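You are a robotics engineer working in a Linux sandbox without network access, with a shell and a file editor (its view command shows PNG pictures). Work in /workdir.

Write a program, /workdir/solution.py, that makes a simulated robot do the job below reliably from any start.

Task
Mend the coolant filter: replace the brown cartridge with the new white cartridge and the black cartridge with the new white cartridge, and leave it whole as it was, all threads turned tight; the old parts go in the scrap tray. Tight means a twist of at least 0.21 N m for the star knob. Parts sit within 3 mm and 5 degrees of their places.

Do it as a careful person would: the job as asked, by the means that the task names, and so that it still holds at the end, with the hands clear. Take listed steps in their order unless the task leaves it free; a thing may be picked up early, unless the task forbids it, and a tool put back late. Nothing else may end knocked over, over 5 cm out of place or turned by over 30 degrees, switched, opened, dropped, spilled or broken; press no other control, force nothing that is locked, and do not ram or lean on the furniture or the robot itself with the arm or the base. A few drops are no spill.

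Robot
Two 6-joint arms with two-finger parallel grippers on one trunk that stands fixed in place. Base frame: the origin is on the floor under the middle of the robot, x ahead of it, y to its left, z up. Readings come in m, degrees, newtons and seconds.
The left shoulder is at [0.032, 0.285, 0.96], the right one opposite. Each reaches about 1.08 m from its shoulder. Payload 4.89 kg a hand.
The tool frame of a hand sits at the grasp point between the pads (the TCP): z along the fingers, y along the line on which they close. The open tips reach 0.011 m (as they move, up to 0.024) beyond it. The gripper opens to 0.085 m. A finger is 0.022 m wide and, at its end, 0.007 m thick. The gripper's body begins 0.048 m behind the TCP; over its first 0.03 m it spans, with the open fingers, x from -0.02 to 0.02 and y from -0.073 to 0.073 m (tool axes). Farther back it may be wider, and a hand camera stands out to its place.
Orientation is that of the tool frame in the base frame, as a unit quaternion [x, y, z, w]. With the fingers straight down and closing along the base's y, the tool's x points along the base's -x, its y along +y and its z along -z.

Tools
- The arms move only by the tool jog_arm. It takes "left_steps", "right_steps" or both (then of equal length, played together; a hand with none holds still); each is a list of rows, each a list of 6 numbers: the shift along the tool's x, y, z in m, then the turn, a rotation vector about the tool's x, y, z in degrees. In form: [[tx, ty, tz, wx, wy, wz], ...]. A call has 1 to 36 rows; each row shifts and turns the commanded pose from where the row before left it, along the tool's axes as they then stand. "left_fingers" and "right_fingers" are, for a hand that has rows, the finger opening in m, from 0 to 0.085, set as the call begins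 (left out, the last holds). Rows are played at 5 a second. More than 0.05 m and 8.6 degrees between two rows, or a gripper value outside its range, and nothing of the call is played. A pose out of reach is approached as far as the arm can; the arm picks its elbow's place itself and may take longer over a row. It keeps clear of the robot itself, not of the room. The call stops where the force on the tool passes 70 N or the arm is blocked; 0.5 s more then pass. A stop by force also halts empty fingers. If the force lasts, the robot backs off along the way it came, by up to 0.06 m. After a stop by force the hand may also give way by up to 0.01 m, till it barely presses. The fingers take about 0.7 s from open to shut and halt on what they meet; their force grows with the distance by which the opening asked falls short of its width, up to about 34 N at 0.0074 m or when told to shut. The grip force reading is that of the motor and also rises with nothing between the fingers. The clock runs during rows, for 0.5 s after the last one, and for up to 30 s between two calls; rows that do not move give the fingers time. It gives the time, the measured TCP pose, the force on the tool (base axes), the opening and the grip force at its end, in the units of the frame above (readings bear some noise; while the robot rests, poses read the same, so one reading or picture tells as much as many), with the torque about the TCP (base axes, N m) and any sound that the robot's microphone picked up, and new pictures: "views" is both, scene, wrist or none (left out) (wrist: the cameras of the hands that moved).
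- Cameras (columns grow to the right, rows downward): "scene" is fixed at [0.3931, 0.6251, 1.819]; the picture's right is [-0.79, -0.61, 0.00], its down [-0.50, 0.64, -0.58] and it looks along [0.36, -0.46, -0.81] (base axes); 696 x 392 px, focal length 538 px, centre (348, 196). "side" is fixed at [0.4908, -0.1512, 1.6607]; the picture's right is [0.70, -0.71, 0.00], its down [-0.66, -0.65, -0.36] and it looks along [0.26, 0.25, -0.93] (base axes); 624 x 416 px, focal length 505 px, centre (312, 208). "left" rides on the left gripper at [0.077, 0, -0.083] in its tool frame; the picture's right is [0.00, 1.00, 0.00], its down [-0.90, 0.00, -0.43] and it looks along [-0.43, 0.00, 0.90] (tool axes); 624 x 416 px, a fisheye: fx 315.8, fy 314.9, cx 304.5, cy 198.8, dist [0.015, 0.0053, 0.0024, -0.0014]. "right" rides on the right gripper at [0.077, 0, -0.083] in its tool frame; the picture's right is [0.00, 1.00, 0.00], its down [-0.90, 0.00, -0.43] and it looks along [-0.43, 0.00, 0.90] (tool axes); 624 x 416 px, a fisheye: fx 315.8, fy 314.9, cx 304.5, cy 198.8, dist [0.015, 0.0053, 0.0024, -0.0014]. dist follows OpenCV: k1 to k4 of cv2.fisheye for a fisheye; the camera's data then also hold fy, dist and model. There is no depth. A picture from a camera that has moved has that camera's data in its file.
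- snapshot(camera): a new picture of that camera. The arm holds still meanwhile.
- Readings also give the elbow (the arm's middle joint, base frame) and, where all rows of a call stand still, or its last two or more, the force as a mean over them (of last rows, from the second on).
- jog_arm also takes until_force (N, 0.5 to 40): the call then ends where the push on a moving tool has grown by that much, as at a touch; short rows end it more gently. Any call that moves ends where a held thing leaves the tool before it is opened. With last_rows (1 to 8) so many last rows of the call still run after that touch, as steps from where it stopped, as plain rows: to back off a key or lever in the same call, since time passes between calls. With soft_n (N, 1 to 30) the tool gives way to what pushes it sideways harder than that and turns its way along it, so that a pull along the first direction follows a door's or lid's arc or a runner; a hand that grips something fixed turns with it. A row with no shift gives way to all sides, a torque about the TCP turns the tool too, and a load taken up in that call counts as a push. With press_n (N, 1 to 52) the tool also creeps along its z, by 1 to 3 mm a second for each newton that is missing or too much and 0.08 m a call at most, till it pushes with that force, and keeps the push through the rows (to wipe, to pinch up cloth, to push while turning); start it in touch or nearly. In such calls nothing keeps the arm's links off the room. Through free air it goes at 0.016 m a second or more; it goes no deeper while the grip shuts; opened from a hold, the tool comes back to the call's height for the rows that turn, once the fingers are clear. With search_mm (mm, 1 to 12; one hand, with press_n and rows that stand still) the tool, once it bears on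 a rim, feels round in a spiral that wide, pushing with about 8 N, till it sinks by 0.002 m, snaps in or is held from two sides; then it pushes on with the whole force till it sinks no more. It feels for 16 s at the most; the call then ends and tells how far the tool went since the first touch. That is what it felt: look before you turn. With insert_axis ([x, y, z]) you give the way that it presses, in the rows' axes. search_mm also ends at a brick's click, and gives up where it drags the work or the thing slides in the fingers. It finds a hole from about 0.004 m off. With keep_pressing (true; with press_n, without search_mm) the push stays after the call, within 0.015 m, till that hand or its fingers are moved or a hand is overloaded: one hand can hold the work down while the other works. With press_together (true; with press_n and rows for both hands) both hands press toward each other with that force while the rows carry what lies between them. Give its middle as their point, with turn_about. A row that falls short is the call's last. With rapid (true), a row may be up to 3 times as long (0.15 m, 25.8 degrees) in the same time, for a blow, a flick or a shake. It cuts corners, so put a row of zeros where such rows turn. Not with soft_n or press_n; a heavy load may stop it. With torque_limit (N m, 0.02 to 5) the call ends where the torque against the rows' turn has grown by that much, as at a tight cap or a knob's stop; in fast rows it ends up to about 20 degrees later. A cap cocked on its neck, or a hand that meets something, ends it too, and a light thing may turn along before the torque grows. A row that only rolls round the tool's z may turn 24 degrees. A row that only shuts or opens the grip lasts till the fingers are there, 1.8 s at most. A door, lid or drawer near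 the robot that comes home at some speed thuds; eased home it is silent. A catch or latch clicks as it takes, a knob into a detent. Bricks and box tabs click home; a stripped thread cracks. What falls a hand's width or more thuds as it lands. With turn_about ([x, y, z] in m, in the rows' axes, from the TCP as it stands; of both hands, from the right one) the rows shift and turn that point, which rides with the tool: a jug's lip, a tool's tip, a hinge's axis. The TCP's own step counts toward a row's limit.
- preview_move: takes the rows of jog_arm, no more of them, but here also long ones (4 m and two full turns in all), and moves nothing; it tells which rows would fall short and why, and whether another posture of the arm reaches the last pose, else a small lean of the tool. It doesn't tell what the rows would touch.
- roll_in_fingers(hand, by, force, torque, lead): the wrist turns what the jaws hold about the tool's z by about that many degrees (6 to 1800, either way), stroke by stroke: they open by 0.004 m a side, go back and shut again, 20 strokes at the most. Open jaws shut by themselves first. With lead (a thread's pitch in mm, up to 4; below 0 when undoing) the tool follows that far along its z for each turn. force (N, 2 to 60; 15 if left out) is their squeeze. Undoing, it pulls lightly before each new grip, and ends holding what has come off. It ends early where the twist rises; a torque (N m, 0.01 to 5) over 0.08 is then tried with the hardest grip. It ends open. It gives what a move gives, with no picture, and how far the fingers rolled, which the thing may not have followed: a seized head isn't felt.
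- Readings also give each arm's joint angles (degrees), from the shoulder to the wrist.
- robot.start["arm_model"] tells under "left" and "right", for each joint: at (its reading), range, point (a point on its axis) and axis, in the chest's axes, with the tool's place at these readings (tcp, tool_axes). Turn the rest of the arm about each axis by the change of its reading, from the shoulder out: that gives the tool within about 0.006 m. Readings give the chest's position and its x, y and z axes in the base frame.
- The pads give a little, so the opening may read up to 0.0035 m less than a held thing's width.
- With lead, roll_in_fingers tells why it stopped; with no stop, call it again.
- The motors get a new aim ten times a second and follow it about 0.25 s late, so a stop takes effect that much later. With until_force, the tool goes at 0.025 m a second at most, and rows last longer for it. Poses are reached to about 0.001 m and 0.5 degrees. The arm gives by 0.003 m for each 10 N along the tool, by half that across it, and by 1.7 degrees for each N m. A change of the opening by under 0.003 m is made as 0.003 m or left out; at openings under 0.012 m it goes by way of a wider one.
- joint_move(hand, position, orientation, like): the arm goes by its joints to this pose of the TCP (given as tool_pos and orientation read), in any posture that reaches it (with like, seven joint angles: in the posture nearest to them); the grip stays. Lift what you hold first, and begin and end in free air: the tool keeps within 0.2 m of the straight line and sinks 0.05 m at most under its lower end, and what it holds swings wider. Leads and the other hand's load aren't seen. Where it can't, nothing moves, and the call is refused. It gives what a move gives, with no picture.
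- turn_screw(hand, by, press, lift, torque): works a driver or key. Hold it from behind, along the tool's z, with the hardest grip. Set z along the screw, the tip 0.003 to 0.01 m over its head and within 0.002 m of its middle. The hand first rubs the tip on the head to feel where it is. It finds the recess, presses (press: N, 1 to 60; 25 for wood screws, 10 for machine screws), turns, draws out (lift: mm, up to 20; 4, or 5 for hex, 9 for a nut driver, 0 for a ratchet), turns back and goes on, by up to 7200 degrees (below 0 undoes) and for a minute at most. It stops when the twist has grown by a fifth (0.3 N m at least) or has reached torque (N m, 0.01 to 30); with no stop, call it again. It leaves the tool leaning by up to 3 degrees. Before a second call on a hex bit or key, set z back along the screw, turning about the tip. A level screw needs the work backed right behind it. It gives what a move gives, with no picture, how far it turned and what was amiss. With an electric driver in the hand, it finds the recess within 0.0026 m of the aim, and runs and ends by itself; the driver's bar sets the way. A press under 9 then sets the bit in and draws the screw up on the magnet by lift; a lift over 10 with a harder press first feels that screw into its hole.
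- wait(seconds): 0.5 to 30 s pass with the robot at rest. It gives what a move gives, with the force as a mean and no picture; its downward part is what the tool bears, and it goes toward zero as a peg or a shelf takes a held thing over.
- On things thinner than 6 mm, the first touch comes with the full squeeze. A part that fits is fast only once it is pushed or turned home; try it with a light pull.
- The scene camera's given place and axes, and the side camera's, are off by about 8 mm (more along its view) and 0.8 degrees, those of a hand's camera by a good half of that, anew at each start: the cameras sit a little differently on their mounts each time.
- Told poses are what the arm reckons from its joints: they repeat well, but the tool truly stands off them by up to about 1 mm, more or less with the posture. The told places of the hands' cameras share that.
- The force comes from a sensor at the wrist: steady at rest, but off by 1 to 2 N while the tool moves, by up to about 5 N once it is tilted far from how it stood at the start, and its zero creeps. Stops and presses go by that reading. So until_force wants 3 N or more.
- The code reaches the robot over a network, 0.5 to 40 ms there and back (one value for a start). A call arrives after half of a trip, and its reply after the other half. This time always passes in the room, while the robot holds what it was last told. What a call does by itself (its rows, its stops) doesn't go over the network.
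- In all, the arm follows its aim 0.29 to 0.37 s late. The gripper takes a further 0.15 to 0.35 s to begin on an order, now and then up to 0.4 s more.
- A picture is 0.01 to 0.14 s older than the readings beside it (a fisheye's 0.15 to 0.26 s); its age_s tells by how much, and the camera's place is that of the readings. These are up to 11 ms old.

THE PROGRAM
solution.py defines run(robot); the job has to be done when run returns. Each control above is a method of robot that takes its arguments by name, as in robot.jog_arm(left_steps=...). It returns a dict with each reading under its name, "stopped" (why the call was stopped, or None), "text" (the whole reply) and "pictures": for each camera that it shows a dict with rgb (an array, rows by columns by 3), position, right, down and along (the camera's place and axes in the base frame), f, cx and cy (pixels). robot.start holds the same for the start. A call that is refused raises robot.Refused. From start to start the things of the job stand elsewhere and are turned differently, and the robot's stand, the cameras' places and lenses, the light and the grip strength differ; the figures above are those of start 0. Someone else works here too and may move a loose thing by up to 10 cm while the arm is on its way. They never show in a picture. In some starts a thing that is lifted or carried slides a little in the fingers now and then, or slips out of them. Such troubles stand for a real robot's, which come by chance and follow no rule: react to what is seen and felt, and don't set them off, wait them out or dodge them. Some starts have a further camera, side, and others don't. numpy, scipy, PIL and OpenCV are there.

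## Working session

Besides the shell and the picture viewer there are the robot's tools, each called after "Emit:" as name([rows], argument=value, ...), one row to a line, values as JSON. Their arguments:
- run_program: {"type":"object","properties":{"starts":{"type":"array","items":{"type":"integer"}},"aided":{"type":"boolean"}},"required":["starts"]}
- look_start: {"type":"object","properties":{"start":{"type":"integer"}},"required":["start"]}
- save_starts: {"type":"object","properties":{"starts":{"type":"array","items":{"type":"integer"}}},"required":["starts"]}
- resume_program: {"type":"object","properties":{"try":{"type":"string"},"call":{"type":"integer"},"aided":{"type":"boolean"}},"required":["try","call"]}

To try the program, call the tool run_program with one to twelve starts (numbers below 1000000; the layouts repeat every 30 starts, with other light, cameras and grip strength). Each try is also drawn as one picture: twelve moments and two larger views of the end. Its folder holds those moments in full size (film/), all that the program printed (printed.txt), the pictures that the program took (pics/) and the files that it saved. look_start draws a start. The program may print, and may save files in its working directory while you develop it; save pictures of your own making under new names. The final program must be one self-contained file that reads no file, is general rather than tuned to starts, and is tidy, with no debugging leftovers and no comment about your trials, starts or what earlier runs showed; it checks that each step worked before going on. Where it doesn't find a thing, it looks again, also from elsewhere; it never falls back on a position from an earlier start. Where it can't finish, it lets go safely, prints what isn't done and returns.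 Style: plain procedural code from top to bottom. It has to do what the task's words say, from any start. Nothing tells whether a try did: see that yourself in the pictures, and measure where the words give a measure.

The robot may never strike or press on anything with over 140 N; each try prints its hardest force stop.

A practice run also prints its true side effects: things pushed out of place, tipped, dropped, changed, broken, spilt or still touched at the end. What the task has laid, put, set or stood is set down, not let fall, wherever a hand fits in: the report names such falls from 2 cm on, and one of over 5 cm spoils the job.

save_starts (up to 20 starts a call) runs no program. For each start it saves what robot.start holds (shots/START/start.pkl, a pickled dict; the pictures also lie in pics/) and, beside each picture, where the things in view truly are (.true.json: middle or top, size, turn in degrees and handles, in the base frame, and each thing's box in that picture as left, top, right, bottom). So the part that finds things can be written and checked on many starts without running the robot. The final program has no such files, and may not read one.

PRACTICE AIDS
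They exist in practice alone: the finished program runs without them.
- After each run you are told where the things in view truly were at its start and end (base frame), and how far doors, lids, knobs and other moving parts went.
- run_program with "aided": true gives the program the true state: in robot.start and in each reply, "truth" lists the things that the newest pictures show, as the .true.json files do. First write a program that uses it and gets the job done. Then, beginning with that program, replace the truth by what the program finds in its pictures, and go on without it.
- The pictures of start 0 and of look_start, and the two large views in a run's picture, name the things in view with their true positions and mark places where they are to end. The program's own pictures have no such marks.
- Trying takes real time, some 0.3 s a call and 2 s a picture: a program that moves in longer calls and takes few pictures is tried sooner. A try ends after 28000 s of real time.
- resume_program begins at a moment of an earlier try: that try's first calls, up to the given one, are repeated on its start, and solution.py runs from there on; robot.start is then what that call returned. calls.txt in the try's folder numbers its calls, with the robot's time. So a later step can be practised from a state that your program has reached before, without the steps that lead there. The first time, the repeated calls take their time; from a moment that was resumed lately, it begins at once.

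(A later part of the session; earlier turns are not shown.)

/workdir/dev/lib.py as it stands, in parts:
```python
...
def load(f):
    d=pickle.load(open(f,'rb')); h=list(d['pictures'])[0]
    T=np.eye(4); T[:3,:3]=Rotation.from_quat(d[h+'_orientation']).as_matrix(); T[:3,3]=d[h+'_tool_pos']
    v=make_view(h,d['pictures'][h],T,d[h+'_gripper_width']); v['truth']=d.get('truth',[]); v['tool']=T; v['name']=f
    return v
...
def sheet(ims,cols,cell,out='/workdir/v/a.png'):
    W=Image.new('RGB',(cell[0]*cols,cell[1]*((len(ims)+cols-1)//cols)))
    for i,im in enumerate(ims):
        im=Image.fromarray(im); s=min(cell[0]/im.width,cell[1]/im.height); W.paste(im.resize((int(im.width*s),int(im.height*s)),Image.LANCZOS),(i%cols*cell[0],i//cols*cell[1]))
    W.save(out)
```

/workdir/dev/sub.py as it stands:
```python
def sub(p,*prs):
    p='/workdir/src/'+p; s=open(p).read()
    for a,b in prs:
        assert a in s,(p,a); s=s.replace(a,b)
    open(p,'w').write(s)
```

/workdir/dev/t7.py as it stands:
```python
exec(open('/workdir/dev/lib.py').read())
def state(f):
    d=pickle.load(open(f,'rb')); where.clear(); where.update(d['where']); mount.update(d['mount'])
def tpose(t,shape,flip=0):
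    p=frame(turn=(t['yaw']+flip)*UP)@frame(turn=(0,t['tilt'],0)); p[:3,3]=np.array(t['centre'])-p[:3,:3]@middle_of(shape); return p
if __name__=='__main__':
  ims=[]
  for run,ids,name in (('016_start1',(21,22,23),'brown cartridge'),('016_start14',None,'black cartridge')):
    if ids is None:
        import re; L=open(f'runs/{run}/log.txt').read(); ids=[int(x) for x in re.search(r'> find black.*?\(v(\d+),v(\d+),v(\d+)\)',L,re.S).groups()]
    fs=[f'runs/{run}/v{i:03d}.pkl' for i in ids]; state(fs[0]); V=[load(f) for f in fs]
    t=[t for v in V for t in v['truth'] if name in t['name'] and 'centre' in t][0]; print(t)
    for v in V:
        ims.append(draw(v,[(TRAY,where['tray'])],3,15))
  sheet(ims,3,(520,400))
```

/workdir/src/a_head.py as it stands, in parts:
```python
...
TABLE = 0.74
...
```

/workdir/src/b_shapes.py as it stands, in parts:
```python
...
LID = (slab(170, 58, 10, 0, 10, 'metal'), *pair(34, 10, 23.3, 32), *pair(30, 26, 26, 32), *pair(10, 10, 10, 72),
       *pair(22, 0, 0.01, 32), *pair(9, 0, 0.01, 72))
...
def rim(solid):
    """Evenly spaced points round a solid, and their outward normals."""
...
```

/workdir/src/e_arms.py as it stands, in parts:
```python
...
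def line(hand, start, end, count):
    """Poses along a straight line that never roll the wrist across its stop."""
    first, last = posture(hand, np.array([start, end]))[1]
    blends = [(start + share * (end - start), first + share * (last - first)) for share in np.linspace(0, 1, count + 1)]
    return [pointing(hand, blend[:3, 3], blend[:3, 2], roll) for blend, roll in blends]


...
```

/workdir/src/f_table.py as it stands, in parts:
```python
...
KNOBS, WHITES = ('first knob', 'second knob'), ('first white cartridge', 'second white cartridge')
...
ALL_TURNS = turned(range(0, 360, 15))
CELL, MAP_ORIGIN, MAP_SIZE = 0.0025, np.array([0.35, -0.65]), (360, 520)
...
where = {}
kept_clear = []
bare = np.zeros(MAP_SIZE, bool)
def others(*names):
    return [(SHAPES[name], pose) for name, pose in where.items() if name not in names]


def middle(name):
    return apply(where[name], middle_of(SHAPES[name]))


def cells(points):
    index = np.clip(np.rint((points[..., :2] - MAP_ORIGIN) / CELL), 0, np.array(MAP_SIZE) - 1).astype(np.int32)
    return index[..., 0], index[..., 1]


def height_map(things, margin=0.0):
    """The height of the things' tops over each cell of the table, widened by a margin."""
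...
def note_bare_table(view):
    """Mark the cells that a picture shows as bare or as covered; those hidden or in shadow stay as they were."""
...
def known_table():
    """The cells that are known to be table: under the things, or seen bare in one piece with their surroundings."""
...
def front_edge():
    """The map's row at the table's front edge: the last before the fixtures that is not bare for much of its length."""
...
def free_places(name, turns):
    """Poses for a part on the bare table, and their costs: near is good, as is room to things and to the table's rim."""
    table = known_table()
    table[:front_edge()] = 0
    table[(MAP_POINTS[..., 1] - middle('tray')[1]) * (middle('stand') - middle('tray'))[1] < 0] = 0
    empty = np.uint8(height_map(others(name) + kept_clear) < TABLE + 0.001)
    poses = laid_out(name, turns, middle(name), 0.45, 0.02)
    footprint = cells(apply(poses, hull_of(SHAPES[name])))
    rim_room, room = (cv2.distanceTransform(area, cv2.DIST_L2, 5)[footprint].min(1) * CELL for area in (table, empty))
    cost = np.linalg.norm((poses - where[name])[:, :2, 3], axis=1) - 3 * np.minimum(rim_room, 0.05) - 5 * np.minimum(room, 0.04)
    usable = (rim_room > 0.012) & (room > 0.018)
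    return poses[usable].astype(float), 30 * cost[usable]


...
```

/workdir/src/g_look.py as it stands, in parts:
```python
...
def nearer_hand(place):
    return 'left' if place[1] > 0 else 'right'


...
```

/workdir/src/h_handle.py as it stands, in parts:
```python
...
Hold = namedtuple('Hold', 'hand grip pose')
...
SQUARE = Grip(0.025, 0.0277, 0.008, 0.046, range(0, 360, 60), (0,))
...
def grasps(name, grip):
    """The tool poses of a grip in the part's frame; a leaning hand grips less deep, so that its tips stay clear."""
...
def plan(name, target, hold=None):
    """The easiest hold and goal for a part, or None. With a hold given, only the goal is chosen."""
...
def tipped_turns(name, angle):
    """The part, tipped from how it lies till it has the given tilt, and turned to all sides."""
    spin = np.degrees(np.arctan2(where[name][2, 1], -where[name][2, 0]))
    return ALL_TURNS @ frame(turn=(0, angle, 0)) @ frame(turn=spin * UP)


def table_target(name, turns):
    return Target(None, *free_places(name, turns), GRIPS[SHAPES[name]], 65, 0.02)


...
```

View /workdir/v/a.png

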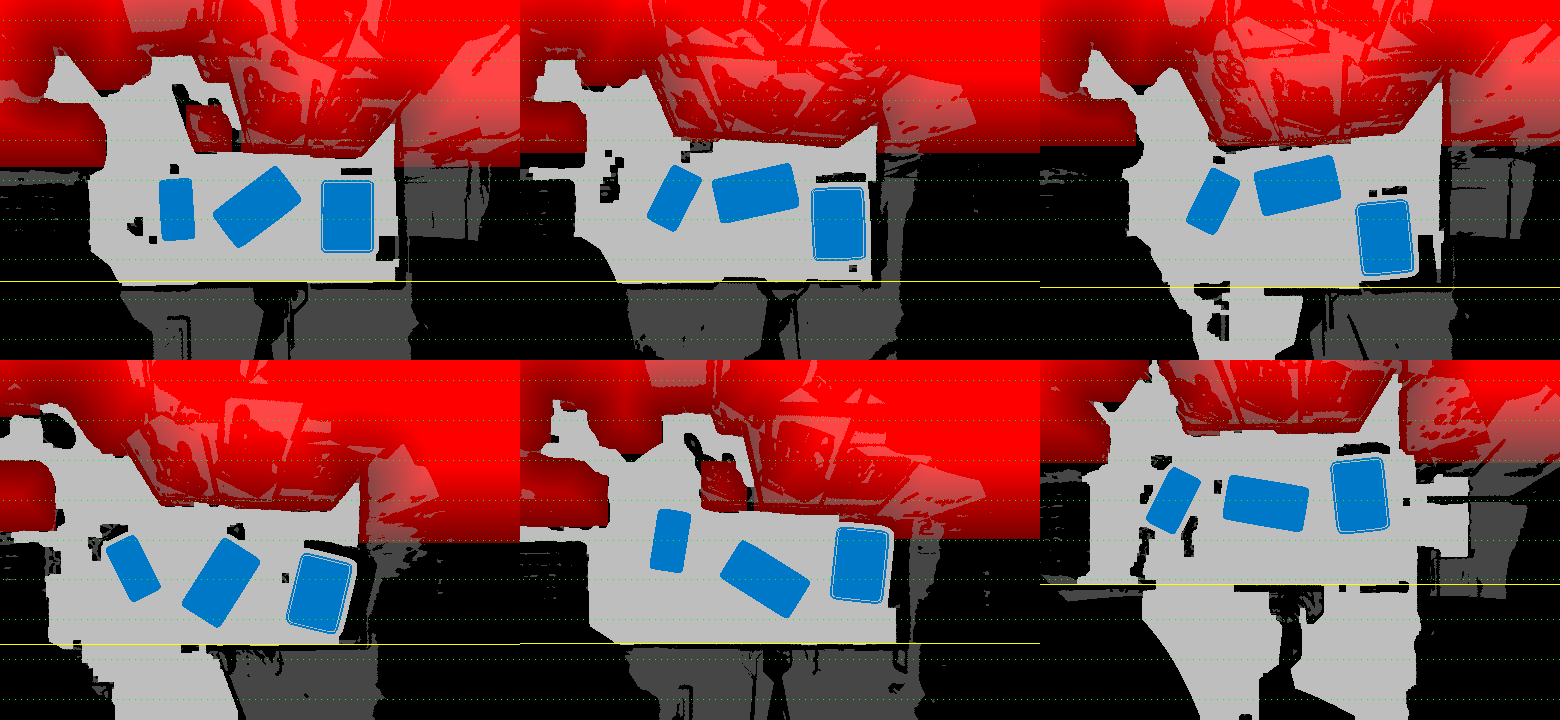

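```bash
cd /workdir; cat > /tmp/e.py <<'E'
exec(open('dev/sub.py').read())
sub('f_table.py',
('''    """Poses for a part on the bare table, and their costs: near is good, as is room to things and to the table's rim."""
    table = known_table()
    table[:front_edge()] = 0
''','''    """Poses for a part on the bare table, with their costs. Near is good, as is room; what can roll keeps back."""
    table, edge = known_table(), front_edge()
    table[:edge] = 0
'''),
('''    cost = np.linalg.norm((poses - where[name])[:, :2, 3], axis=1) - 3 * np.minimum(rim_room, 0.05) - 5 * np.minimum(room, 0.04)
''','''    way, back = np.linalg.norm((poses - where[name])[:, :2, 3], axis=1), (footprint[0].min(1) - edge) * CELL
    cost = way - 3 * np.minimum(rim_room, 0.05) - 5 * np.minimum(room, 0.04)
    if name != 'lid':
        cost -= 1.2 * np.minimum(back, 0.17)
'''))
E
python3 /tmp/e.py; cat > dev/places.py <<'E'
exec(open('/workdir/dev/t7.py').read().split("if __name__")[0])
ims=[]
for run in sys.argv[1:]:
    bare.fill(False); kept_clear.clear()
    for f in sorted(glob.glob(f'runs/{run}/v*.pkl'))[:8]: state(f); note_bare_table(load(f))
    H0=height_map(others())
    c=plan('lid', table_target('lid', ALL_TURNS)); kept_clear[:]=[(LID,c[1])]; seg=[]
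    for k in KNOBS:
        hand=nearer_hand(middle(k)); h=Hold(hand,SQUARE,grasps(k,SQUARE)[0]); a=middle(k)
        r=plan(k,table_target(k,tipped_turns(k,0)),h); where[k]=r[1]; seg.append((a,middle(k)))
    kept_clear.clear(); c=plan('lid', table_target('lid', ALL_TURNS)); where['lid']=c[1]
    im=np.zeros((*MAP_SIZE,3),np.uint8); im[known_table()>0]=(190,190,190); im[front_edge()]=(255,255,0)
    im[height_map(others())>TABLE+.001]=(220,60,0); im[H0>TABLE+.001]=(0,120,200)
    for a,b in seg: cv2.line(im,tuple(int(x) for x in cells(a)[::-1]),tuple(int(x) for x in cells(b)[::-1]),(255,255,255),1)
    ims.append(np.ascontiguousarray(im[60:300,90:470][::-1,::-1]))
sheet(ims,4,(380,240))
E
python3 dev/places.py 028_start84 028_start83 028_start80 028_start78 026_start69 026_start70 026_start66 026_start65 026_start63 027_start72 027_start77 027_start74
```

```text
(no output)
```

```bash
cd /workdir && ls -la . src dev | head -100 && wc -l src/*
```

```text
.:
total 128
drwxr-xr-x  10 agent agent  4096 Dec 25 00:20 .
drwxr-xr-x  22 root  root   4096 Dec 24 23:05 ..
drwxr-xr-x   2 agent agent  4096 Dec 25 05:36 __pycache__
drwxr-xr-x   3 agent agent  4096 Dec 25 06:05 dev
-rwxr-xr-x   1 agent agent   208 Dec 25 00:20 mk.sh
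drwxr-xr-x   2 agent agent  4096 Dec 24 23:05 pics
drwxr-xr-x 104 agent agent  4096 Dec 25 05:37 runs
drwxr-xr-x  32 agent agent  4096 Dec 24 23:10 shots
-rw-r--r--   1 agent agent 78961 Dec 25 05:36 solution.py
drwxr-xr-x   2 agent agent  4096 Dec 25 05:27 src
drwxr-xr-x   3 agent agent  4096 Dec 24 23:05 start0
-rw-r--r--   1 agent agent   698 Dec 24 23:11 tab.py
drwxr-xr-x   2 agent agent  4096 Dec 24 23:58 v

dev:
total 184
drwxr-xr-x  3 agent agent 4096 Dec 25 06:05 .
drwxr-xr-x 10 agent agent 4096 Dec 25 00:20 ..
-rw-r--r--  1 agent agent  630 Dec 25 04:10 bare.py
-rw-r--r--  1 agent agent  436 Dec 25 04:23 bare2.py
-rw-r--r--  1 agent agent 3100 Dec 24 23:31 base.py
-rw-r--r--  1 agent agent 1020 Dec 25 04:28 drop.py
-rw-r--r--  1 agent agent  897 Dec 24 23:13 e1.py
-rw-r--r--  1 agent agent 1947 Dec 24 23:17 e2.py
-rw-r--r--  1 agent agent 1930 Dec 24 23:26 e3.py
-rw-r--r--  1 agent agent 1854 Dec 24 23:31 e4.py
-rw-r--r--  1 agent agent 1381 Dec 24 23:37 e5.py
-rw-r--r--  1 agent agent 2075 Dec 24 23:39 e6.py
-rw-r--r--  1 agent agent 2026 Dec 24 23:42 e7.py
-rw-r--r--  1 agent agent 1885 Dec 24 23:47 e8.py
-rw-r--r--  1 agent agent 1987 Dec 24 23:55 e9.py
-rw-r--r--  1 agent agent 1021 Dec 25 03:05 eps.py
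-rw-r--r--  1 agent agent 1022 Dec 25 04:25 exp.py
-rw-r--r--  1 agent agent  836 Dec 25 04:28 flip.py
-rw-r--r--  1 agent agent 1918 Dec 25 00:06 lib.py
-rw-r--r--  1 agent agent 1054 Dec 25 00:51 lint.py
-rw-r--r--  1 agent agent 3996 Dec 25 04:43 log.py
-rw-r--r--  1 agent agent  720 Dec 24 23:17 mont.py
-rw-r--r--  1 agent agent  457 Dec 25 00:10 mount0.pkl
-rw-r--r--  1 agent agent 1041 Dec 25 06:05 places.py
-rw-r--r--  1 agent agent 1585 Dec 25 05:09 shove.py
-rw-r--r--  1 agent agent  772 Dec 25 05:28 slides.py
-rw-r--r--  1 agent agent 2129 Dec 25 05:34 slides2.py
drwxr-xr-x  2 agent agent 4096 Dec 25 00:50 src_v1
-rw-r--r--  1 agent agent  150 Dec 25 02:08 sub.py
-rw-r--r--  1 agent agent  681 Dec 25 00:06 t1.py
-rw-r--r--  1 agent agent  930 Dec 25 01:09 t10.py
-rw-r--r--  1 agent agent  463 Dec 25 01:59 t11.py
-rw-r--r--  1 agent agent 1728 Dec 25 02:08 t12.py
-rw-r--r--  1 agent agent 1224 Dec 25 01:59 t13.py
-rw-r--r--  1 agent agent  448 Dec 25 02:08 t14.py
-rw-r--r--  1 agent agent 1183 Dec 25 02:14 t15.py
-rw-r--r--  1 agent agent  960 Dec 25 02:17 t16.py
-rw-r--r--  1 agent agent 2714 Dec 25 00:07 t2.py
-rw-r--r--  1 agent agent 3198 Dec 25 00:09 t3.py
-rw-r--r--  1 agent agent 1396 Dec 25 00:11 t4.py
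-rw-r--r--  1 agent agent  546 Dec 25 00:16 t5.py
-rw-r--r--  1 agent agent 1185 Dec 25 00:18 t6.py
-rw-r--r--  1 agent agent  902 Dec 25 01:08 t7.py
-rw-r--r--  1 agent agent 1636 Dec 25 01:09 t8.py
-rw-r--r--  1 agent agent 1106 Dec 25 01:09 t9.py
-rw-r--r--  1 agent agent 1459 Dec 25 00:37 x1.py

src:
total 96
drwxr-xr-x  2 agent agent  4096 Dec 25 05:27 .
drwxr-xr-x 10 agent agent  4096 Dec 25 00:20 ..
-rw-r--r--  1 agent agent  1768 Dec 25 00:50 a_head.py
-rw-r--r--  1 agent agent  6336 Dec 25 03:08 b_shapes.py
-rw-r--r--  1 agent agent  7386 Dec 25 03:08 c_pictures.py
-rw-r--r--  1 agent agent  7561 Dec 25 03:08 d_search.py
-rw-r--r--  1 agent agent  5026 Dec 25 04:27 e_arms.py
-rw-r--r--  1 agent agent  9948 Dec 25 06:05 f_table.py
-rw-r--r--  1 agent agent 10951 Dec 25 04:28 g_look.py
-rw-r--r--  1 agent agent 16032 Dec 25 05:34 h_handle.py
-rw-r--r--  1 agent agent  9067 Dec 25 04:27 i_job.py
   64 src/a_head.py
  129 src/b_shapes.py
  136 src/c_pictures.py
  133 src/d_search.py
  128 src/e_arms.py
  193 src/f_table.py
  220 src/g_look.py
  338 src/h_handle.py
  231 src/i_job.py
 1572 total
```

View /workdir/v/a.png

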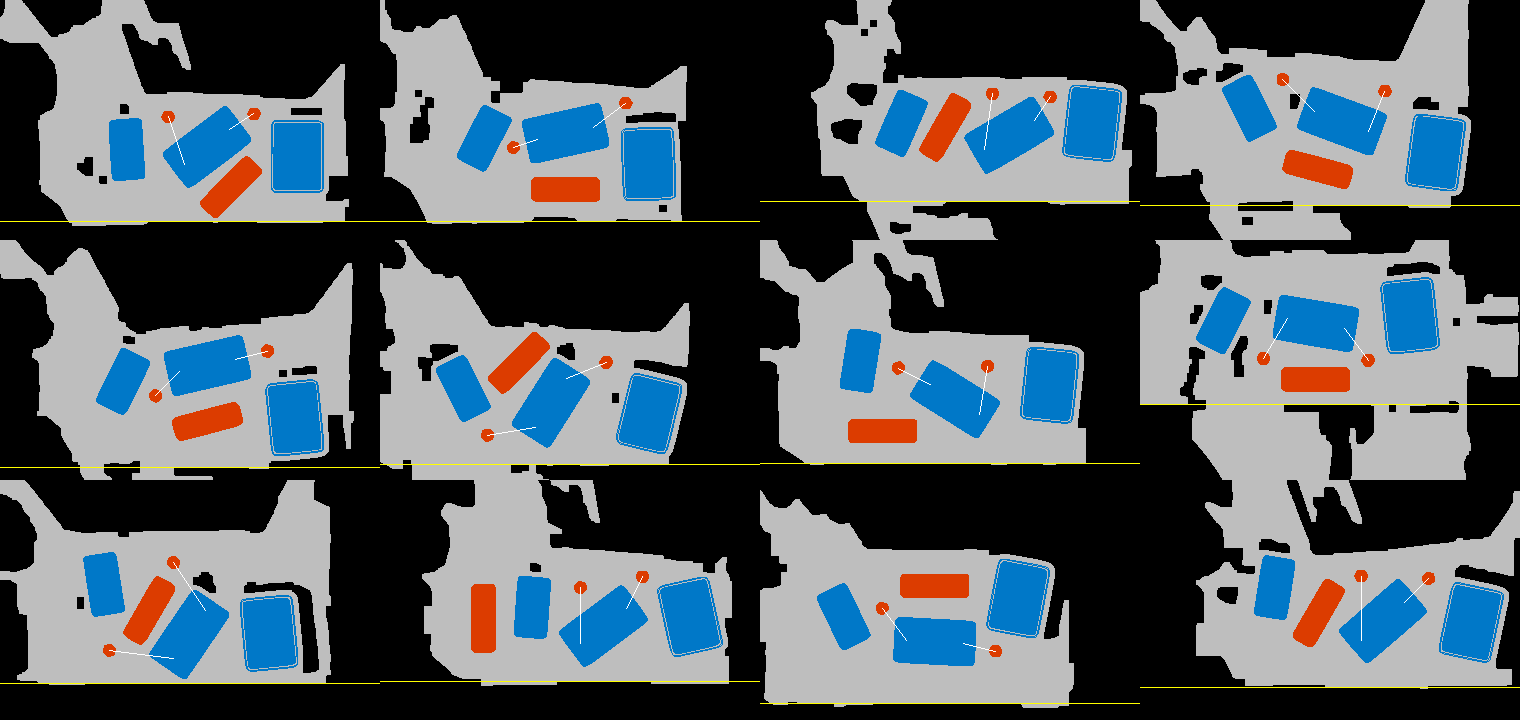

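```bash
cd /workdir && cat mk.sh && cat src/a_head.py src/b_shapes.py src/c_pictures.py src/d_search.py
```

```text
#!/bin/bash
# ./mk.sh            -> clean solution.py ;  ./mk.sh dev/log.py [more] -> with instrumentation
cd /workdir; cat src/*.py "$@" > solution.py; python3 -m py_compile solution.py && wc -l solution.py
"""Replace both cartridges of the coolant filter, working from the wrist cameras and the wrist force."""
from collections import namedtuple
from functools import lru_cache

import cv2
import numpy as np
from scipy.spatial.transform import Rotation

TABLE = 0.74
UP = np.array([0.0, 0.0, 1.0])


# ---------------------------------------------------------------- frames

def frame(place=(0, 0, 0), turn=(0, 0, 0)):
    """A 4 x 4 pose from a place (m) and a rotation vector (degrees)."""
    pose = np.eye(4)
    pose[:3, :3] = Rotation.from_rotvec(turn, degrees=True).as_matrix()
    pose[:3, 3] = place
    return pose


def apply(poses, points):
    """Points carried by one pose, or by each of many."""
    places = poses[:3, 3] if poses.ndim == 2 else poses[..., None, :3, 3]
    return points @ np.swapaxes(poses[..., :3, :3], -1, -2) + places


def nudged(pose, change):
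    """The pose shifted (m) and turned about its own origin (degrees), both in base axes."""
    result = frame(pose[:3, 3] + change[:3], change[3:])
    result[:3, :3] = result[:3, :3] @ pose[:3, :3]
    return result


def lifted(pose, height):
    return frame(height * UP) @ pose


def unit(vectors):
    return vectors / (np.linalg.norm(vectors, axis=-1, keepdims=True) + 1e-12)


def heading(pose):
    return np.degrees(np.arctan2(pose[1, 0], pose[0, 0]))


def tilt(poses):
    return np.degrees(np.arccos(np.clip(poses[..., 2, 2], -1, 1)))


def gap(pose, other):
    return np.linalg.norm((pose - other)[:3, 3])


def about_the_same(pose, other):
    return gap(pose, other) < 0.008 and np.abs(pose - other)[:3, :3].max() < 0.15


def turned(angles):
    """Poses at the origin, turned about the upright axis."""
    return np.array([frame(turn=angle * UP) for angle in angles])


# ---------------------------------------------------------------- shapes of the parts

Solid = namedtuple('Solid', 'x half_x half_y corner low high lobes wall ends side')


def slab(length, width, corner, low, high, ends=None, side=None, x=0.0, lobes=0.0, wall=0.0):
    """An upright prism with rounded corners, given in mm, with the colours of its ends and of its side."""
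    return Solid(*(v / 1000 for v in (x, length / 2, width / 2, corner, low, high, lobes, wall)), ends, side)


def disc(diameter, low, high, ends=None, side=None, **more):
    return slab(diameter, diameter, diameter / 2, low, high, ends, side, **more)


def pair(diameter, low, high, x):
    return disc(diameter, low, high, x=-x), disc(diameter, low, high, x=x)


def cartridge_shape(cap, pleats):
    return disc(42, 0, 4.5, cap), disc(41.2, 4.5, 59.5, side=pleats), disc(42, 59.5, 63.5, cap), disc(15.7, 63.5, 82, cap)


def mounted(shape, seat):
    """A shape as it stands on a seat of a larger thing."""
    return tuple(s._replace(x=s.x + seat[0, 3], low=s.low + seat[2, 3], high=s.high + seat[2, 3]) for s in shape)


HOUSING = (slab(200.3, 110.2, 8, 0, 10, 'black'), slab(170, 58, 10, 10, 82, 'teal', 'teal'),
           *pair(8, 82, 106, 72), *pair(50, 82, 82, 32))
LID = (slab(170, 58, 10, 0, 10, 'metal'), *pair(34, 10, 23.3, 32), *pair(30, 26, 26, 32), *pair(10, 10, 10, 72),
       *pair(22, 0, 0.01, 32), *pair(9, 0, 0.01, 72))
KNOB = (disc(16, 0, 19.2, 'brass', 'brass', wall=4), disc(8, 0, 0.01), disc(31.6, 19.2, 30, 'black', 'black', lobes=3))
STAND = (slab(149.5, 80, 6, 0, 17.5, 'black'),)
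TRAY = (slab(166, 116, 6, 6, 6, 'orange'), slab(175.5, 125.5, 10, 0, 38, side='orange', wall=4),
        slab(180, 130, 12.5, 35.5, 35.5, wall=3))
WHITE, BROWN, BLACK = (cartridge_shape(*c) for c in (('white', 'paper'), ('brown', 'umber'), ('black', 'soot')))

LID_SEAT = frame((0, 0, 0.082))
KNOB_SEATS = [frame((x, 0, 0.092)) for x in (-0.072, 0.072)]
BORES = [frame((x, 0, 0.018)) for x in (-0.032, 0.032)]
SOCKETS = [frame((x, 0, 0.007)) for x in (-0.038, 0.038)]
TRAY_FLOOR, BORE_DEPTH, STUD_HEIGHT, THREAD_LENGTH, PITCH = 0.006, 0.064, 0.024, 0.007, 0.00125


@lru_cache(None)
def rim(solid):
    """Evenly spaced points round a solid, and their outward normals."""
    angle = np.linspace(0, 2 * np.pi, 400, endpoint=False) + np.pi / 400
    way = np.c_[np.cos(angle), np.sin(angle)]
    radius = solid.corner - solid.lobes * np.sin(3 * angle) ** 2
    ring = way * radius[:, None] + np.sign(way) * [solid.half_x - solid.corner, solid.half_y - solid.corner]
    ring = np.r_[ring, ring[:1]] + [solid.x, 0]
    run = np.r_[0, np.cumsum(np.linalg.norm(np.diff(ring, axis=0), axis=1))]
    count = 60 if solid.lobes else int(np.clip(run[-1] / 0.003, 24, 130))
    points = np.c_[[np.interp(np.arange(count) * run[-1] / count, run, ring[:, k]) for k in (0, 1)]].T
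    along = unit(np.roll(points, -1, 0) - np.roll(points, 1, 0))
    return np.c_[points, np.zeros(count)], np.c_[along[:, 1], -along[:, 0], np.zeros(count)]


def corners(solid):
    ring = rim(solid)[0]
    return np.r_[ring + solid.low * UP, ring + solid.high * UP]


@lru_cache(None)
def hull_of(shape):
    """A sparse set of points that bound the shape."""
    return np.concatenate([corners(s)[::3] for s in shape if s.high > s.low])


def distance_to(shape, points):
    """Signed distance from points, given in the shape's frame, to the shape."""
    nearest = np.full(points.shape[:-1], np.inf)
    for s in shape:
        dx = np.abs(points[..., 0] - s.x) - s.half_x + s.corner
        dy = np.abs(points[..., 1]) - s.half_y + s.corner
        side = np.hypot(np.maximum(dx, 0), np.maximum(dy, 0)) + np.minimum(np.maximum(dx, dy), 0) - s.corner
        side = np.maximum(side, -side - s.wall) if s.wall else side
        end = np.maximum(s.low - points[..., 2], points[..., 2] - s.high)
        nearest = np.minimum(nearest, np.maximum(side + 0.7 * s.lobes, end))
    return nearest


def in_sight(points, eye, blockers):
    """Which points the eye sees past the blockers, a list of (shape, pose) that begins with the points' own."""
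    rays = points[:, None] + unit(eye - points)[:, None] * np.r_[0.0012, 0.003:0.1:0.004, 0.1:0.18:0.007][:, None]
    seen = np.ones(len(points), bool)
    for k, (shape, pose) in enumerate(blockers):
        seen &= distance_to(shape, apply(np.linalg.inv(pose), rays)).min(1) > (0.003 if k and shape == TRAY else -0.0004)
    return seen


def outline(shape, eye):
    """The edge points that face an eye, with their directions, all in the shape's frame."""
    points, ways = [], []
    for s in shape:
        ring, normal = rim(s)
        facing = np.sum((eye - ring) * normal, 1)
        for level, open_end in {s.low: eye[2] < s.low, s.high: eye[2] > s.high}.items():
            keep = (facing > 0) | open_end
            points.append(ring[keep] + level * UP)
            ways.append(np.cross(UP, normal[keep]))
        levels = np.arange(s.low + 0.002, s.high - 0.001, 0.003)
        for k in np.flatnonzero((facing * np.roll(facing, 1) < 0)):
            points.append(ring[k if abs(facing[k]) < abs(facing[k - 1]) else k - 1] + levels[:, None] * UP)
            ways.append(np.tile(UP, (len(levels), 1)))
    return np.concatenate(points), np.concatenate(ways)


def faces(shape, eye):
    """Points on the coloured faces that are turned to an eye, fewer on slanting ones, with their colours' names."""
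    points, colours = [], []
    for s in shape:
        ring, normal = (a[::3] for a in rim(s))
        if s.ends:
            level = s.high if eye[2] > (s.low + s.high) / 2 else s.low
            every = round(1 / max(abs(unit(eye - level * UP)[2]), 0.2))
            for share in (0.25,) if s.wall else (0.25, 0.6):
                points.append((ring - normal * share * min(s.half_x, s.half_y) + level * UP)[::every])
                colours += [s.ends] * len(points[-1])
        if s.side:
            keep = np.sum(unit((eye - ring) * [1, 1, 0]) * normal, 1) > 0.4
            keep &= np.abs(unit(eye - ring)[:, 2]) < 0.97
            for share in np.linspace(0.15, 0.85, 8 if s.half_x < 0.03 < s.high - s.low else 3):
                points.append(ring[keep] + (s.low + share * (s.high - s.low)) * UP)
                colours += [s.side] * int(keep.sum())
    return np.concatenate(points), np.array(colours)


# ---------------------------------------------------------------- pictures

mount = {'left': np.eye(4), 'right': np.eye(4)}


def camera_of(view):
    return view['camera'] @ mount[view['hand']]


def project(view, points, camera=None):
    """Pixels of base-frame points in a fisheye picture."""
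    camera = camera_of(view) if camera is None else camera
    local = (points - camera[:3, 3].astype(points.dtype)) @ camera[:3, :3].astype(points.dtype)
    radius = np.hypot(local[..., 0], local[..., 1]) + 1e-9
    angle = np.minimum(np.arctan2(radius, local[..., 2]), 1.5)
    square, (k1, k2, k3, k4) = angle * angle, view['dist']
    scale = angle * (1 + square * (k1 + square * (k2 + square * (k3 + square * k4)))) / radius
    return local[..., :2] * scale[..., None] * view['focal'] + view['centre']


def sample(image, pixels):
    """Interpolated values at a two-dimensional array of pixels; zero outside the picture."""
    return cv2.remap(image, pixels.astype(np.float32), None, cv2.INTER_LINEAR)


def fingertip(opening):
    """How far the fingertips reach beyond the TCP."""
    return np.sqrt(0.05715 ** 2 - (opening / 2 - 0.005) ** 2) - 0.0329


def finger_mask(view, tool, opening):
    """1 where the picture shows the room, 0 where it shows the gripper or the lens's rim."""
    clear = np.zeros(view['rgb'].shape[:2], np.uint8)
    cv2.circle(clear, view['centre'].astype(int), 340, 1, -1)
    clear[:3] = clear[-3:] = clear[:, :3] = clear[:, -3:] = 0
    inner, tip = opening / 2, fingertip(opening)
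    pad = [(0.011, inner, inner + 0.008, tip), (0.011, inner, inner + 0.014, tip - 0.036)]
    lever = [(0.012, inner + 0.004, inner + 0.026, tip - 0.036), (0.02, 0.008, 0.07, -0.062)]
    palm = [(0.034, 0.0, 0.07, -0.062), (0.0, 0.0, 0.07, -0.045)]
    for side in (-1, 1):
        for piece in (pad, lever, palm):
            points = np.array([(sx * x, side * y, z) for x, *ys, z in piece for y in ys for sx in (-1, 1)])
            chords = points[:, None, None] + (points[None] - points[:, None])[:, :, None] * [[0], [0.25], [0.5]]
            pixels = project(view, apply(tool, chords.reshape(-1, 3)))
            cv2.fillConvexPoly(clear, cv2.convexHull(pixels.astype(np.int32)), 0)
    return cv2.erode(clear, np.ones((5, 5), np.uint8)).astype(np.float32)


def make_view(hand, picture, tool, opening):
    """A picture with its camera, its colours relative to the table's, its gradients and the traits of its surfaces."""
    camera = np.eye(4)
    camera[:3, :3] = Rotation.from_matrix(np.c_[picture['right'], picture['down'], picture['along']]).as_matrix()
    camera[:3, 3] = picture['position']
    view = {'hand': hand, 'camera': camera, 'rgb': np.asarray(picture['rgb']), 'dist': [float(k) for k in picture['dist']],
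            'focal': np.float32([picture['f'], picture['fy']]), 'centre': np.float32([picture['cx'], picture['cy']])}
    view['clear'] = finger_mask(view, tool, opening)
    smooth = cv2.GaussianBlur(view['rgb'].astype(np.float32), (0, 0), 0.9)
    shown = smooth[::4, ::4][view['clear'][::4, ::4] > 0]
    shown = shown[np.ptp(shown, axis=1) < 0.25 * shown.max(1)]
    low, high = np.percentile(shown.sum(1), [60, 85])
    table = np.median(shown[(shown.sum(1) >= low) & (shown.sum(1) <= high)], axis=0)
    view['colour'] = smooth / table
    view['slope'] = [cv2.Sobel(view['colour'], cv2.CV_32F, k, 1 - k, scale=1 / 8) for k in (1, 0)]
    light = view['colour'].mean(2)
    grain = cv2.GaussianBlur(np.hypot(*(slope.mean(2) for slope in view['slope'])), (0, 0), 2) / (light + 0.1)
    view['traits'] = np.dstack([np.log(light + 0.05), -np.diff(view['colour']) / (light[..., None] + 0.15), grain])
    return view


# ---------------------------------------------------------------- fitting a shape to pictures

def seen_edges(view, shape, pose, others):
    """The shape's edge points (in its own frame) that a picture should show, with their normals in the picture."""
    eye = camera_of(view)[:3, 3]
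    points, ways = outline(shape, apply(np.linalg.inv(pose), eye))
    pixels = project(view, apply(pose, points))
    along = project(view, apply(pose, points + 0.001 * ways)) - pixels
    keep = (sample(view['clear'], pixels[None])[0] > 0.9) & (np.linalg.norm(along, axis=1) > 0.2)
    keep[keep] = in_sight(apply(pose, points[keep]), eye, [(shape, pose), *others])
    return points[keep], unit(along[keep][:, ::-1] * [1, -1])


def match_edges(view, pixels, normals, reach):
    """Offset along each normal to the likeliest edge within reach (px), and that edge's weight from 0 to 1."""
    offsets = np.arange(-reach - 1, reach + 1.1, 0.5)
    line = pixels[:, None] + normals[:, None] * offsets[:, None]
    gx, gy = (sample(slope, line) for slope in view['slope'])
    nx, ny = normals[:, :1, None], normals[:, 1:, None]
    across = np.linalg.norm(gx * nx + gy * ny, axis=2)
    strength = (across - 0.7 * np.linalg.norm(gy * nx - gx * ny, axis=2)) * sample(view['clear'], line)
    before, middle, after = across[:, :-2], across[:, 1:-1], across[:, 2:]
    weight = np.clip(strength[:, 1:-1] - 0.006, 0, None) * ((middle > before) & (middle >= after))
    weight = weight / (weight + 0.015)
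    best = np.argmax(weight * np.exp(-(offsets[1:-1] / reach) ** 2), axis=1)
    pick = np.arange(len(best)), best
    fine = (before[pick] - after[pick]) / np.minimum(before[pick] - 2 * middle[pick] + after[pick], -1e-9) / 4
    return offsets[1:-1][best] + np.clip(fine, -0.5, 0.5), weight[pick]


def refine(shape, pose, views, freedom, others=(), reaches=(8, 5, 3, 2, 2), calibrate=False):
    """Move a pose till the shape's edges lie on the pictures' edges.

    freedom is the expected error of the pose (three shifts in m, three turns in degrees). With calibrate, the
    mount of the camera is fitted as well.
    """
    spread = np.r_[freedom, [0.005] * 3 + [0.5] * 3] if calibrate else np.array(freedom, float)
    total = np.zeros(len(spread))
    for reach in reaches:
        slopes, offsets, weights = [], [], []
        for view in views:
            points, normals = seen_edges(view, shape, pose, others)
            if len(points) < 5:
                continue
            pixels = project(view, apply(pose, points))
            columns = []
            for change in np.diag(spread) * 0.01:
                camera = camera_of(view) @ frame(change[6:9], change[9:]) if calibrate else None
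                moved = project(view, apply(nudged(pose, change[:6]), points), camera)
                columns.append(np.sum((moved - pixels) * normals, 1) / 0.01)
            offset, weight = match_edges(view, pixels, normals, reach)
            slopes.append(np.array(columns).T), offsets.append(offset), weights.append(weight)
        if not slopes:
            break
        slopes, offsets, weights = np.concatenate(slopes), np.concatenate(offsets), np.concatenate(weights)
        step = np.zeros(len(spread))
        for width in np.geomspace(reach, 0.25 * reach, 6):
            trust = weights / (1 + ((offsets - slopes @ step) / width) ** 2) ** 2 / 2
            step = np.linalg.solve((slopes.T * trust) @ slopes + np.eye(len(spread)), (slopes.T * trust) @ offsets - total)
        total += step
        change = step * spread
        pose = nudged(pose, change[:6])
        if calibrate:
            mount[views[0]['hand']] = mount[views[0]['hand']] @ frame(change[6:9], change[9:])
    return pose


# ---------------------------------------------------------------- searching for a shape

# Ranges of log brightness, red minus green and green minus blue, all relative to the table top, and of grain.
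COLOURS = {'black': ((-4.0, -0.55), (-0.08, 0.08), (-0.10, 0.06)),
           'metal': ((-0.5, 1.0), (-0.05, 0.05), (-0.07, 0.03)),
           'brass': ((-1.9, 0.4), (0.08, 0.32), (0.18, 0.70)),
           'teal': ((-1.7, 0.1), (-0.90, -0.25), (-0.20, 0.05)),
           'orange': ((-1.3, 0.3), (0.55, 1.30), (0.18, 0.60)),
           'white': ((-0.25, 1.0), (-0.03, 0.06), (-0.03, 0.05)),
           'paper': ((-1.1, 0.28), (-0.02, 0.07), (-0.03, 0.06), (0.015, 1.0)),
           'brown': ((-1.3, -0.2), (0.17, 0.45), (0.12, 0.38)),
           'umber': ((-2.8, -0.8), (0.10, 0.58), (0.04, 0.32)),
           'soot': ((-4.0, -1.0), (-0.08, 0.55), (-0.10, 0.17))}
EDGE_SAMPLES, FACE_SAMPLES = 48, 24


def colour_match(traits, name):
    """From 0 to 1, how well the traits of surfaces fit a named colour."""
    miss = sum((np.maximum(np.maximum(low - trait, trait - high), 0) / slack) ** 2
               for trait, (low, high), slack in zip(np.moveaxis(traits, -1, 0), COLOURS[name], (0.2, 0.05, 0.05, 0.006)))
    return np.exp(-miss)


def evidence(view):
    """A stack of maps: nearness to an edge for eight directions, then the match to each colour."""
    if 'evidence' not in view:
        gx, gy = view['slope']
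        double = cv2.GaussianBlur(np.dstack([(gx * gx - gy * gy).sum(2), 2 * (gx * gy).sum(2)]), (0, 0), 1.2)
        size = np.linalg.norm(double, axis=2)
        strength = np.clip(np.sqrt(size) - 0.006, 0, None)
        strength = strength / (strength + 0.02) * view['clear']
        maps = []
        for angle in np.arange(8) * np.pi / 4:
            aligned = np.clip(double @ np.float32([np.cos(angle), np.sin(angle)]) / (size + 1e-9), 0, None) ** 2
            near = cv2.GaussianBlur(cv2.dilate(strength * aligned, np.ones((3, 3))), (0, 0), 1.5)
            maps.append(near - 0.7 * cv2.GaussianBlur(near, (0, 0), 9))
        maps += [colour_match(view['traits'], name) - 0.5 for name in COLOURS]
        view['evidence'] = (np.array(maps) * view['clear']).astype(np.float16)
    return view['evidence']


def middle_of(shape):
    return UP * max(s.high for s in shape) / 2


@lru_cache(None)
def aspects(shape):
    """For directions all round the shape, samples of its visible edges and faces as seen from there."""
    height = np.linspace(1, -1, 200)
    turn = np.arange(200) * 2.39996
    directions = np.c_[np.sqrt(1 - height ** 2) * np.cos(turn), np.sqrt(1 - height ** 2) * np.sin(turn), height]
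    shuffle, rows = np.random.default_rng(0), []
    for eye in middle_of(shape) + 0.25 * directions:
        row = []
        for (points, data), count in (outline(shape, eye), EDGE_SAMPLES), (faces(shape, eye), FACE_SAMPLES):
            seen = in_sight(points, eye, [(shape, np.eye(4))])
            seen = np.flatnonzero(seen | ~seen.any())
            pick = shuffle.permutation(seen[np.linspace(0, len(seen) - 1, count).astype(int)])
            row += [points[pick].astype(np.float32), data[pick]]
        rows.append(row)
    edges, ways, spots, names = (np.array(column) for column in zip(*rows))
    return directions, edges, (edges + 0.002 * ways).astype(np.float32), spots, 8 + np.vectorize([*COLOURS].index)(names)


def rough_score(shape, poses, views, share):
    """How well each of many poses explains the pictures, judged by a share of the shape's samples."""
    directions, edges, ahead, spots, layers = aspects(shape)
    n, m = int(EDGE_SAMPLES * share), int(FACE_SAMPLES * share)
    table = np.concatenate([edges[:, :n], ahead[:, :n], spots[:, :m]], axis=1)
    total, count = np.zeros(len(poses)), np.full(len(poses), 0.5 * (n + m))
    for view in views:
        maps = evidence(view)
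        for first in range(0, len(poses), 4000):
            part = slice(first, first + 4000)
            turns, places = poses[part, :3, :3].astype(np.float32), poses[part, None, :3, 3].astype(np.float32)
            aspect = np.argmax((((camera_of(view)[:3, 3] - places) @ turns)[:, 0] - middle_of(shape)) @ directions.T, 1)
            pixels = project(view, table[aspect] @ turns.transpose(0, 2, 1) + places)
            along = pixels[:, n:2 * n] - pixels[:, :n]
            bins = np.rint(np.arctan2(-along[..., 0], along[..., 1]) * 8 / np.pi).astype(int) % 8
            at = np.clip(np.c_['1', pixels[:, :n], pixels[:, 2 * n:]] + 0.5, 0, np.array(maps.shape[:0:-1]) - 1).astype(int)
            values = maps[np.c_[bins, layers[aspect, :m]], at[..., 1], at[..., 0]].astype(np.float32)
            total[part] += values[:, :n].sum(1) + 0.8 * values[:, n:].sum(1)
            count[part] += view['clear'][at[..., 1], at[..., 0]].sum(1)
    return total / count


def quality(shape, pose, views, others=()):
    """From 0 to 1: the share of the shape's edges that the pictures show, times that of its colours."""
    edges, colours = [np.zeros(10)], [np.zeros(4)]
    for view in views:
        points, normals = seen_edges(view, shape, pose, others)
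        if len(points):
            offset, weight = match_edges(view, project(view, apply(pose, points)), normals, 3)
            edges.append(np.minimum(2 * weight, 1) * np.exp(-(offset / 1.2) ** 2))
        eye = camera_of(view)[:3, 3]
        points, names = faces(shape, apply(np.linalg.inv(pose), eye))
        pixels = project(view, apply(pose, points))[None]
        seen = in_sight(apply(pose, points), eye, [(shape, pose), *others]) & (sample(view['clear'], pixels)[0] > 0.9)
        colours += [colour_match(sample(view['traits'], pixels)[0, seen & (names == name)], name) for name in set(names)]
    return np.concatenate(edges).mean() * np.concatenate(colours).mean()


def best_distinct(poses, scores, count, apart):
    """Indices of the best poses that differ from each other in place or in the way up."""
    order, chosen = np.argsort(-scores), []
    while len(order) and len(chosen) < count:
        chosen.append(order[0])
        change = poses[order] - poses[order[0]]
        order = order[np.linalg.norm(change[:, :3, 3], axis=1) / apart + np.linalg.norm(change[:, :3, 2], axis=1) > 1]
    return chosen


def search(shape, poses, views, freedom, others=()):
    """The best fits of a shape that start from the given poses, as a list of (quality, pose), best first."""
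    for share in (0.25, 1.0):
        scores = rough_score(shape, poses, views, share)
        keep = np.argsort(-scores)[:max(500, len(poses) // 30)]
        poses, scores = poses[keep], scores[keep]
    chance, seeds, marks = np.random.default_rng(0), [], []
    for pose in poses[best_distinct(poses, scores, 24, 0.012)]:
        for scale in (1.0, 0.7, 0.5, 0.3):
            changes = chance.normal(size=(120, 6)) * freedom * scale * (np.arange(120) > 0)[:, None]
            trials = np.tile(pose, (120, 1, 1))
            trials[:, :3, :3] = Rotation.from_rotvec(changes[:, 3:], degrees=True).as_matrix() @ pose[:3, :3]
            trials[:, :3, 3] += changes[:, :3] + (pose[:3, :3] - trials[:, :3, :3]) @ middle_of(shape)
            scores = rough_score(shape, trials, views, 1.0)
            pose = trials[np.argmax(scores)]
        seeds.append(pose), marks.append(scores.max())
    seeds = np.array(seeds)
    fits = [refine(shape, pose, views, freedom, others, (5, 3, 2)) for pose in seeds[best_distinct(seeds, np.array(marks), 6, 0.008)]]
    return sorted(((quality(shape, pose, views, others), pose) for pose in fits), key=lambda fit: -fit[0])
```

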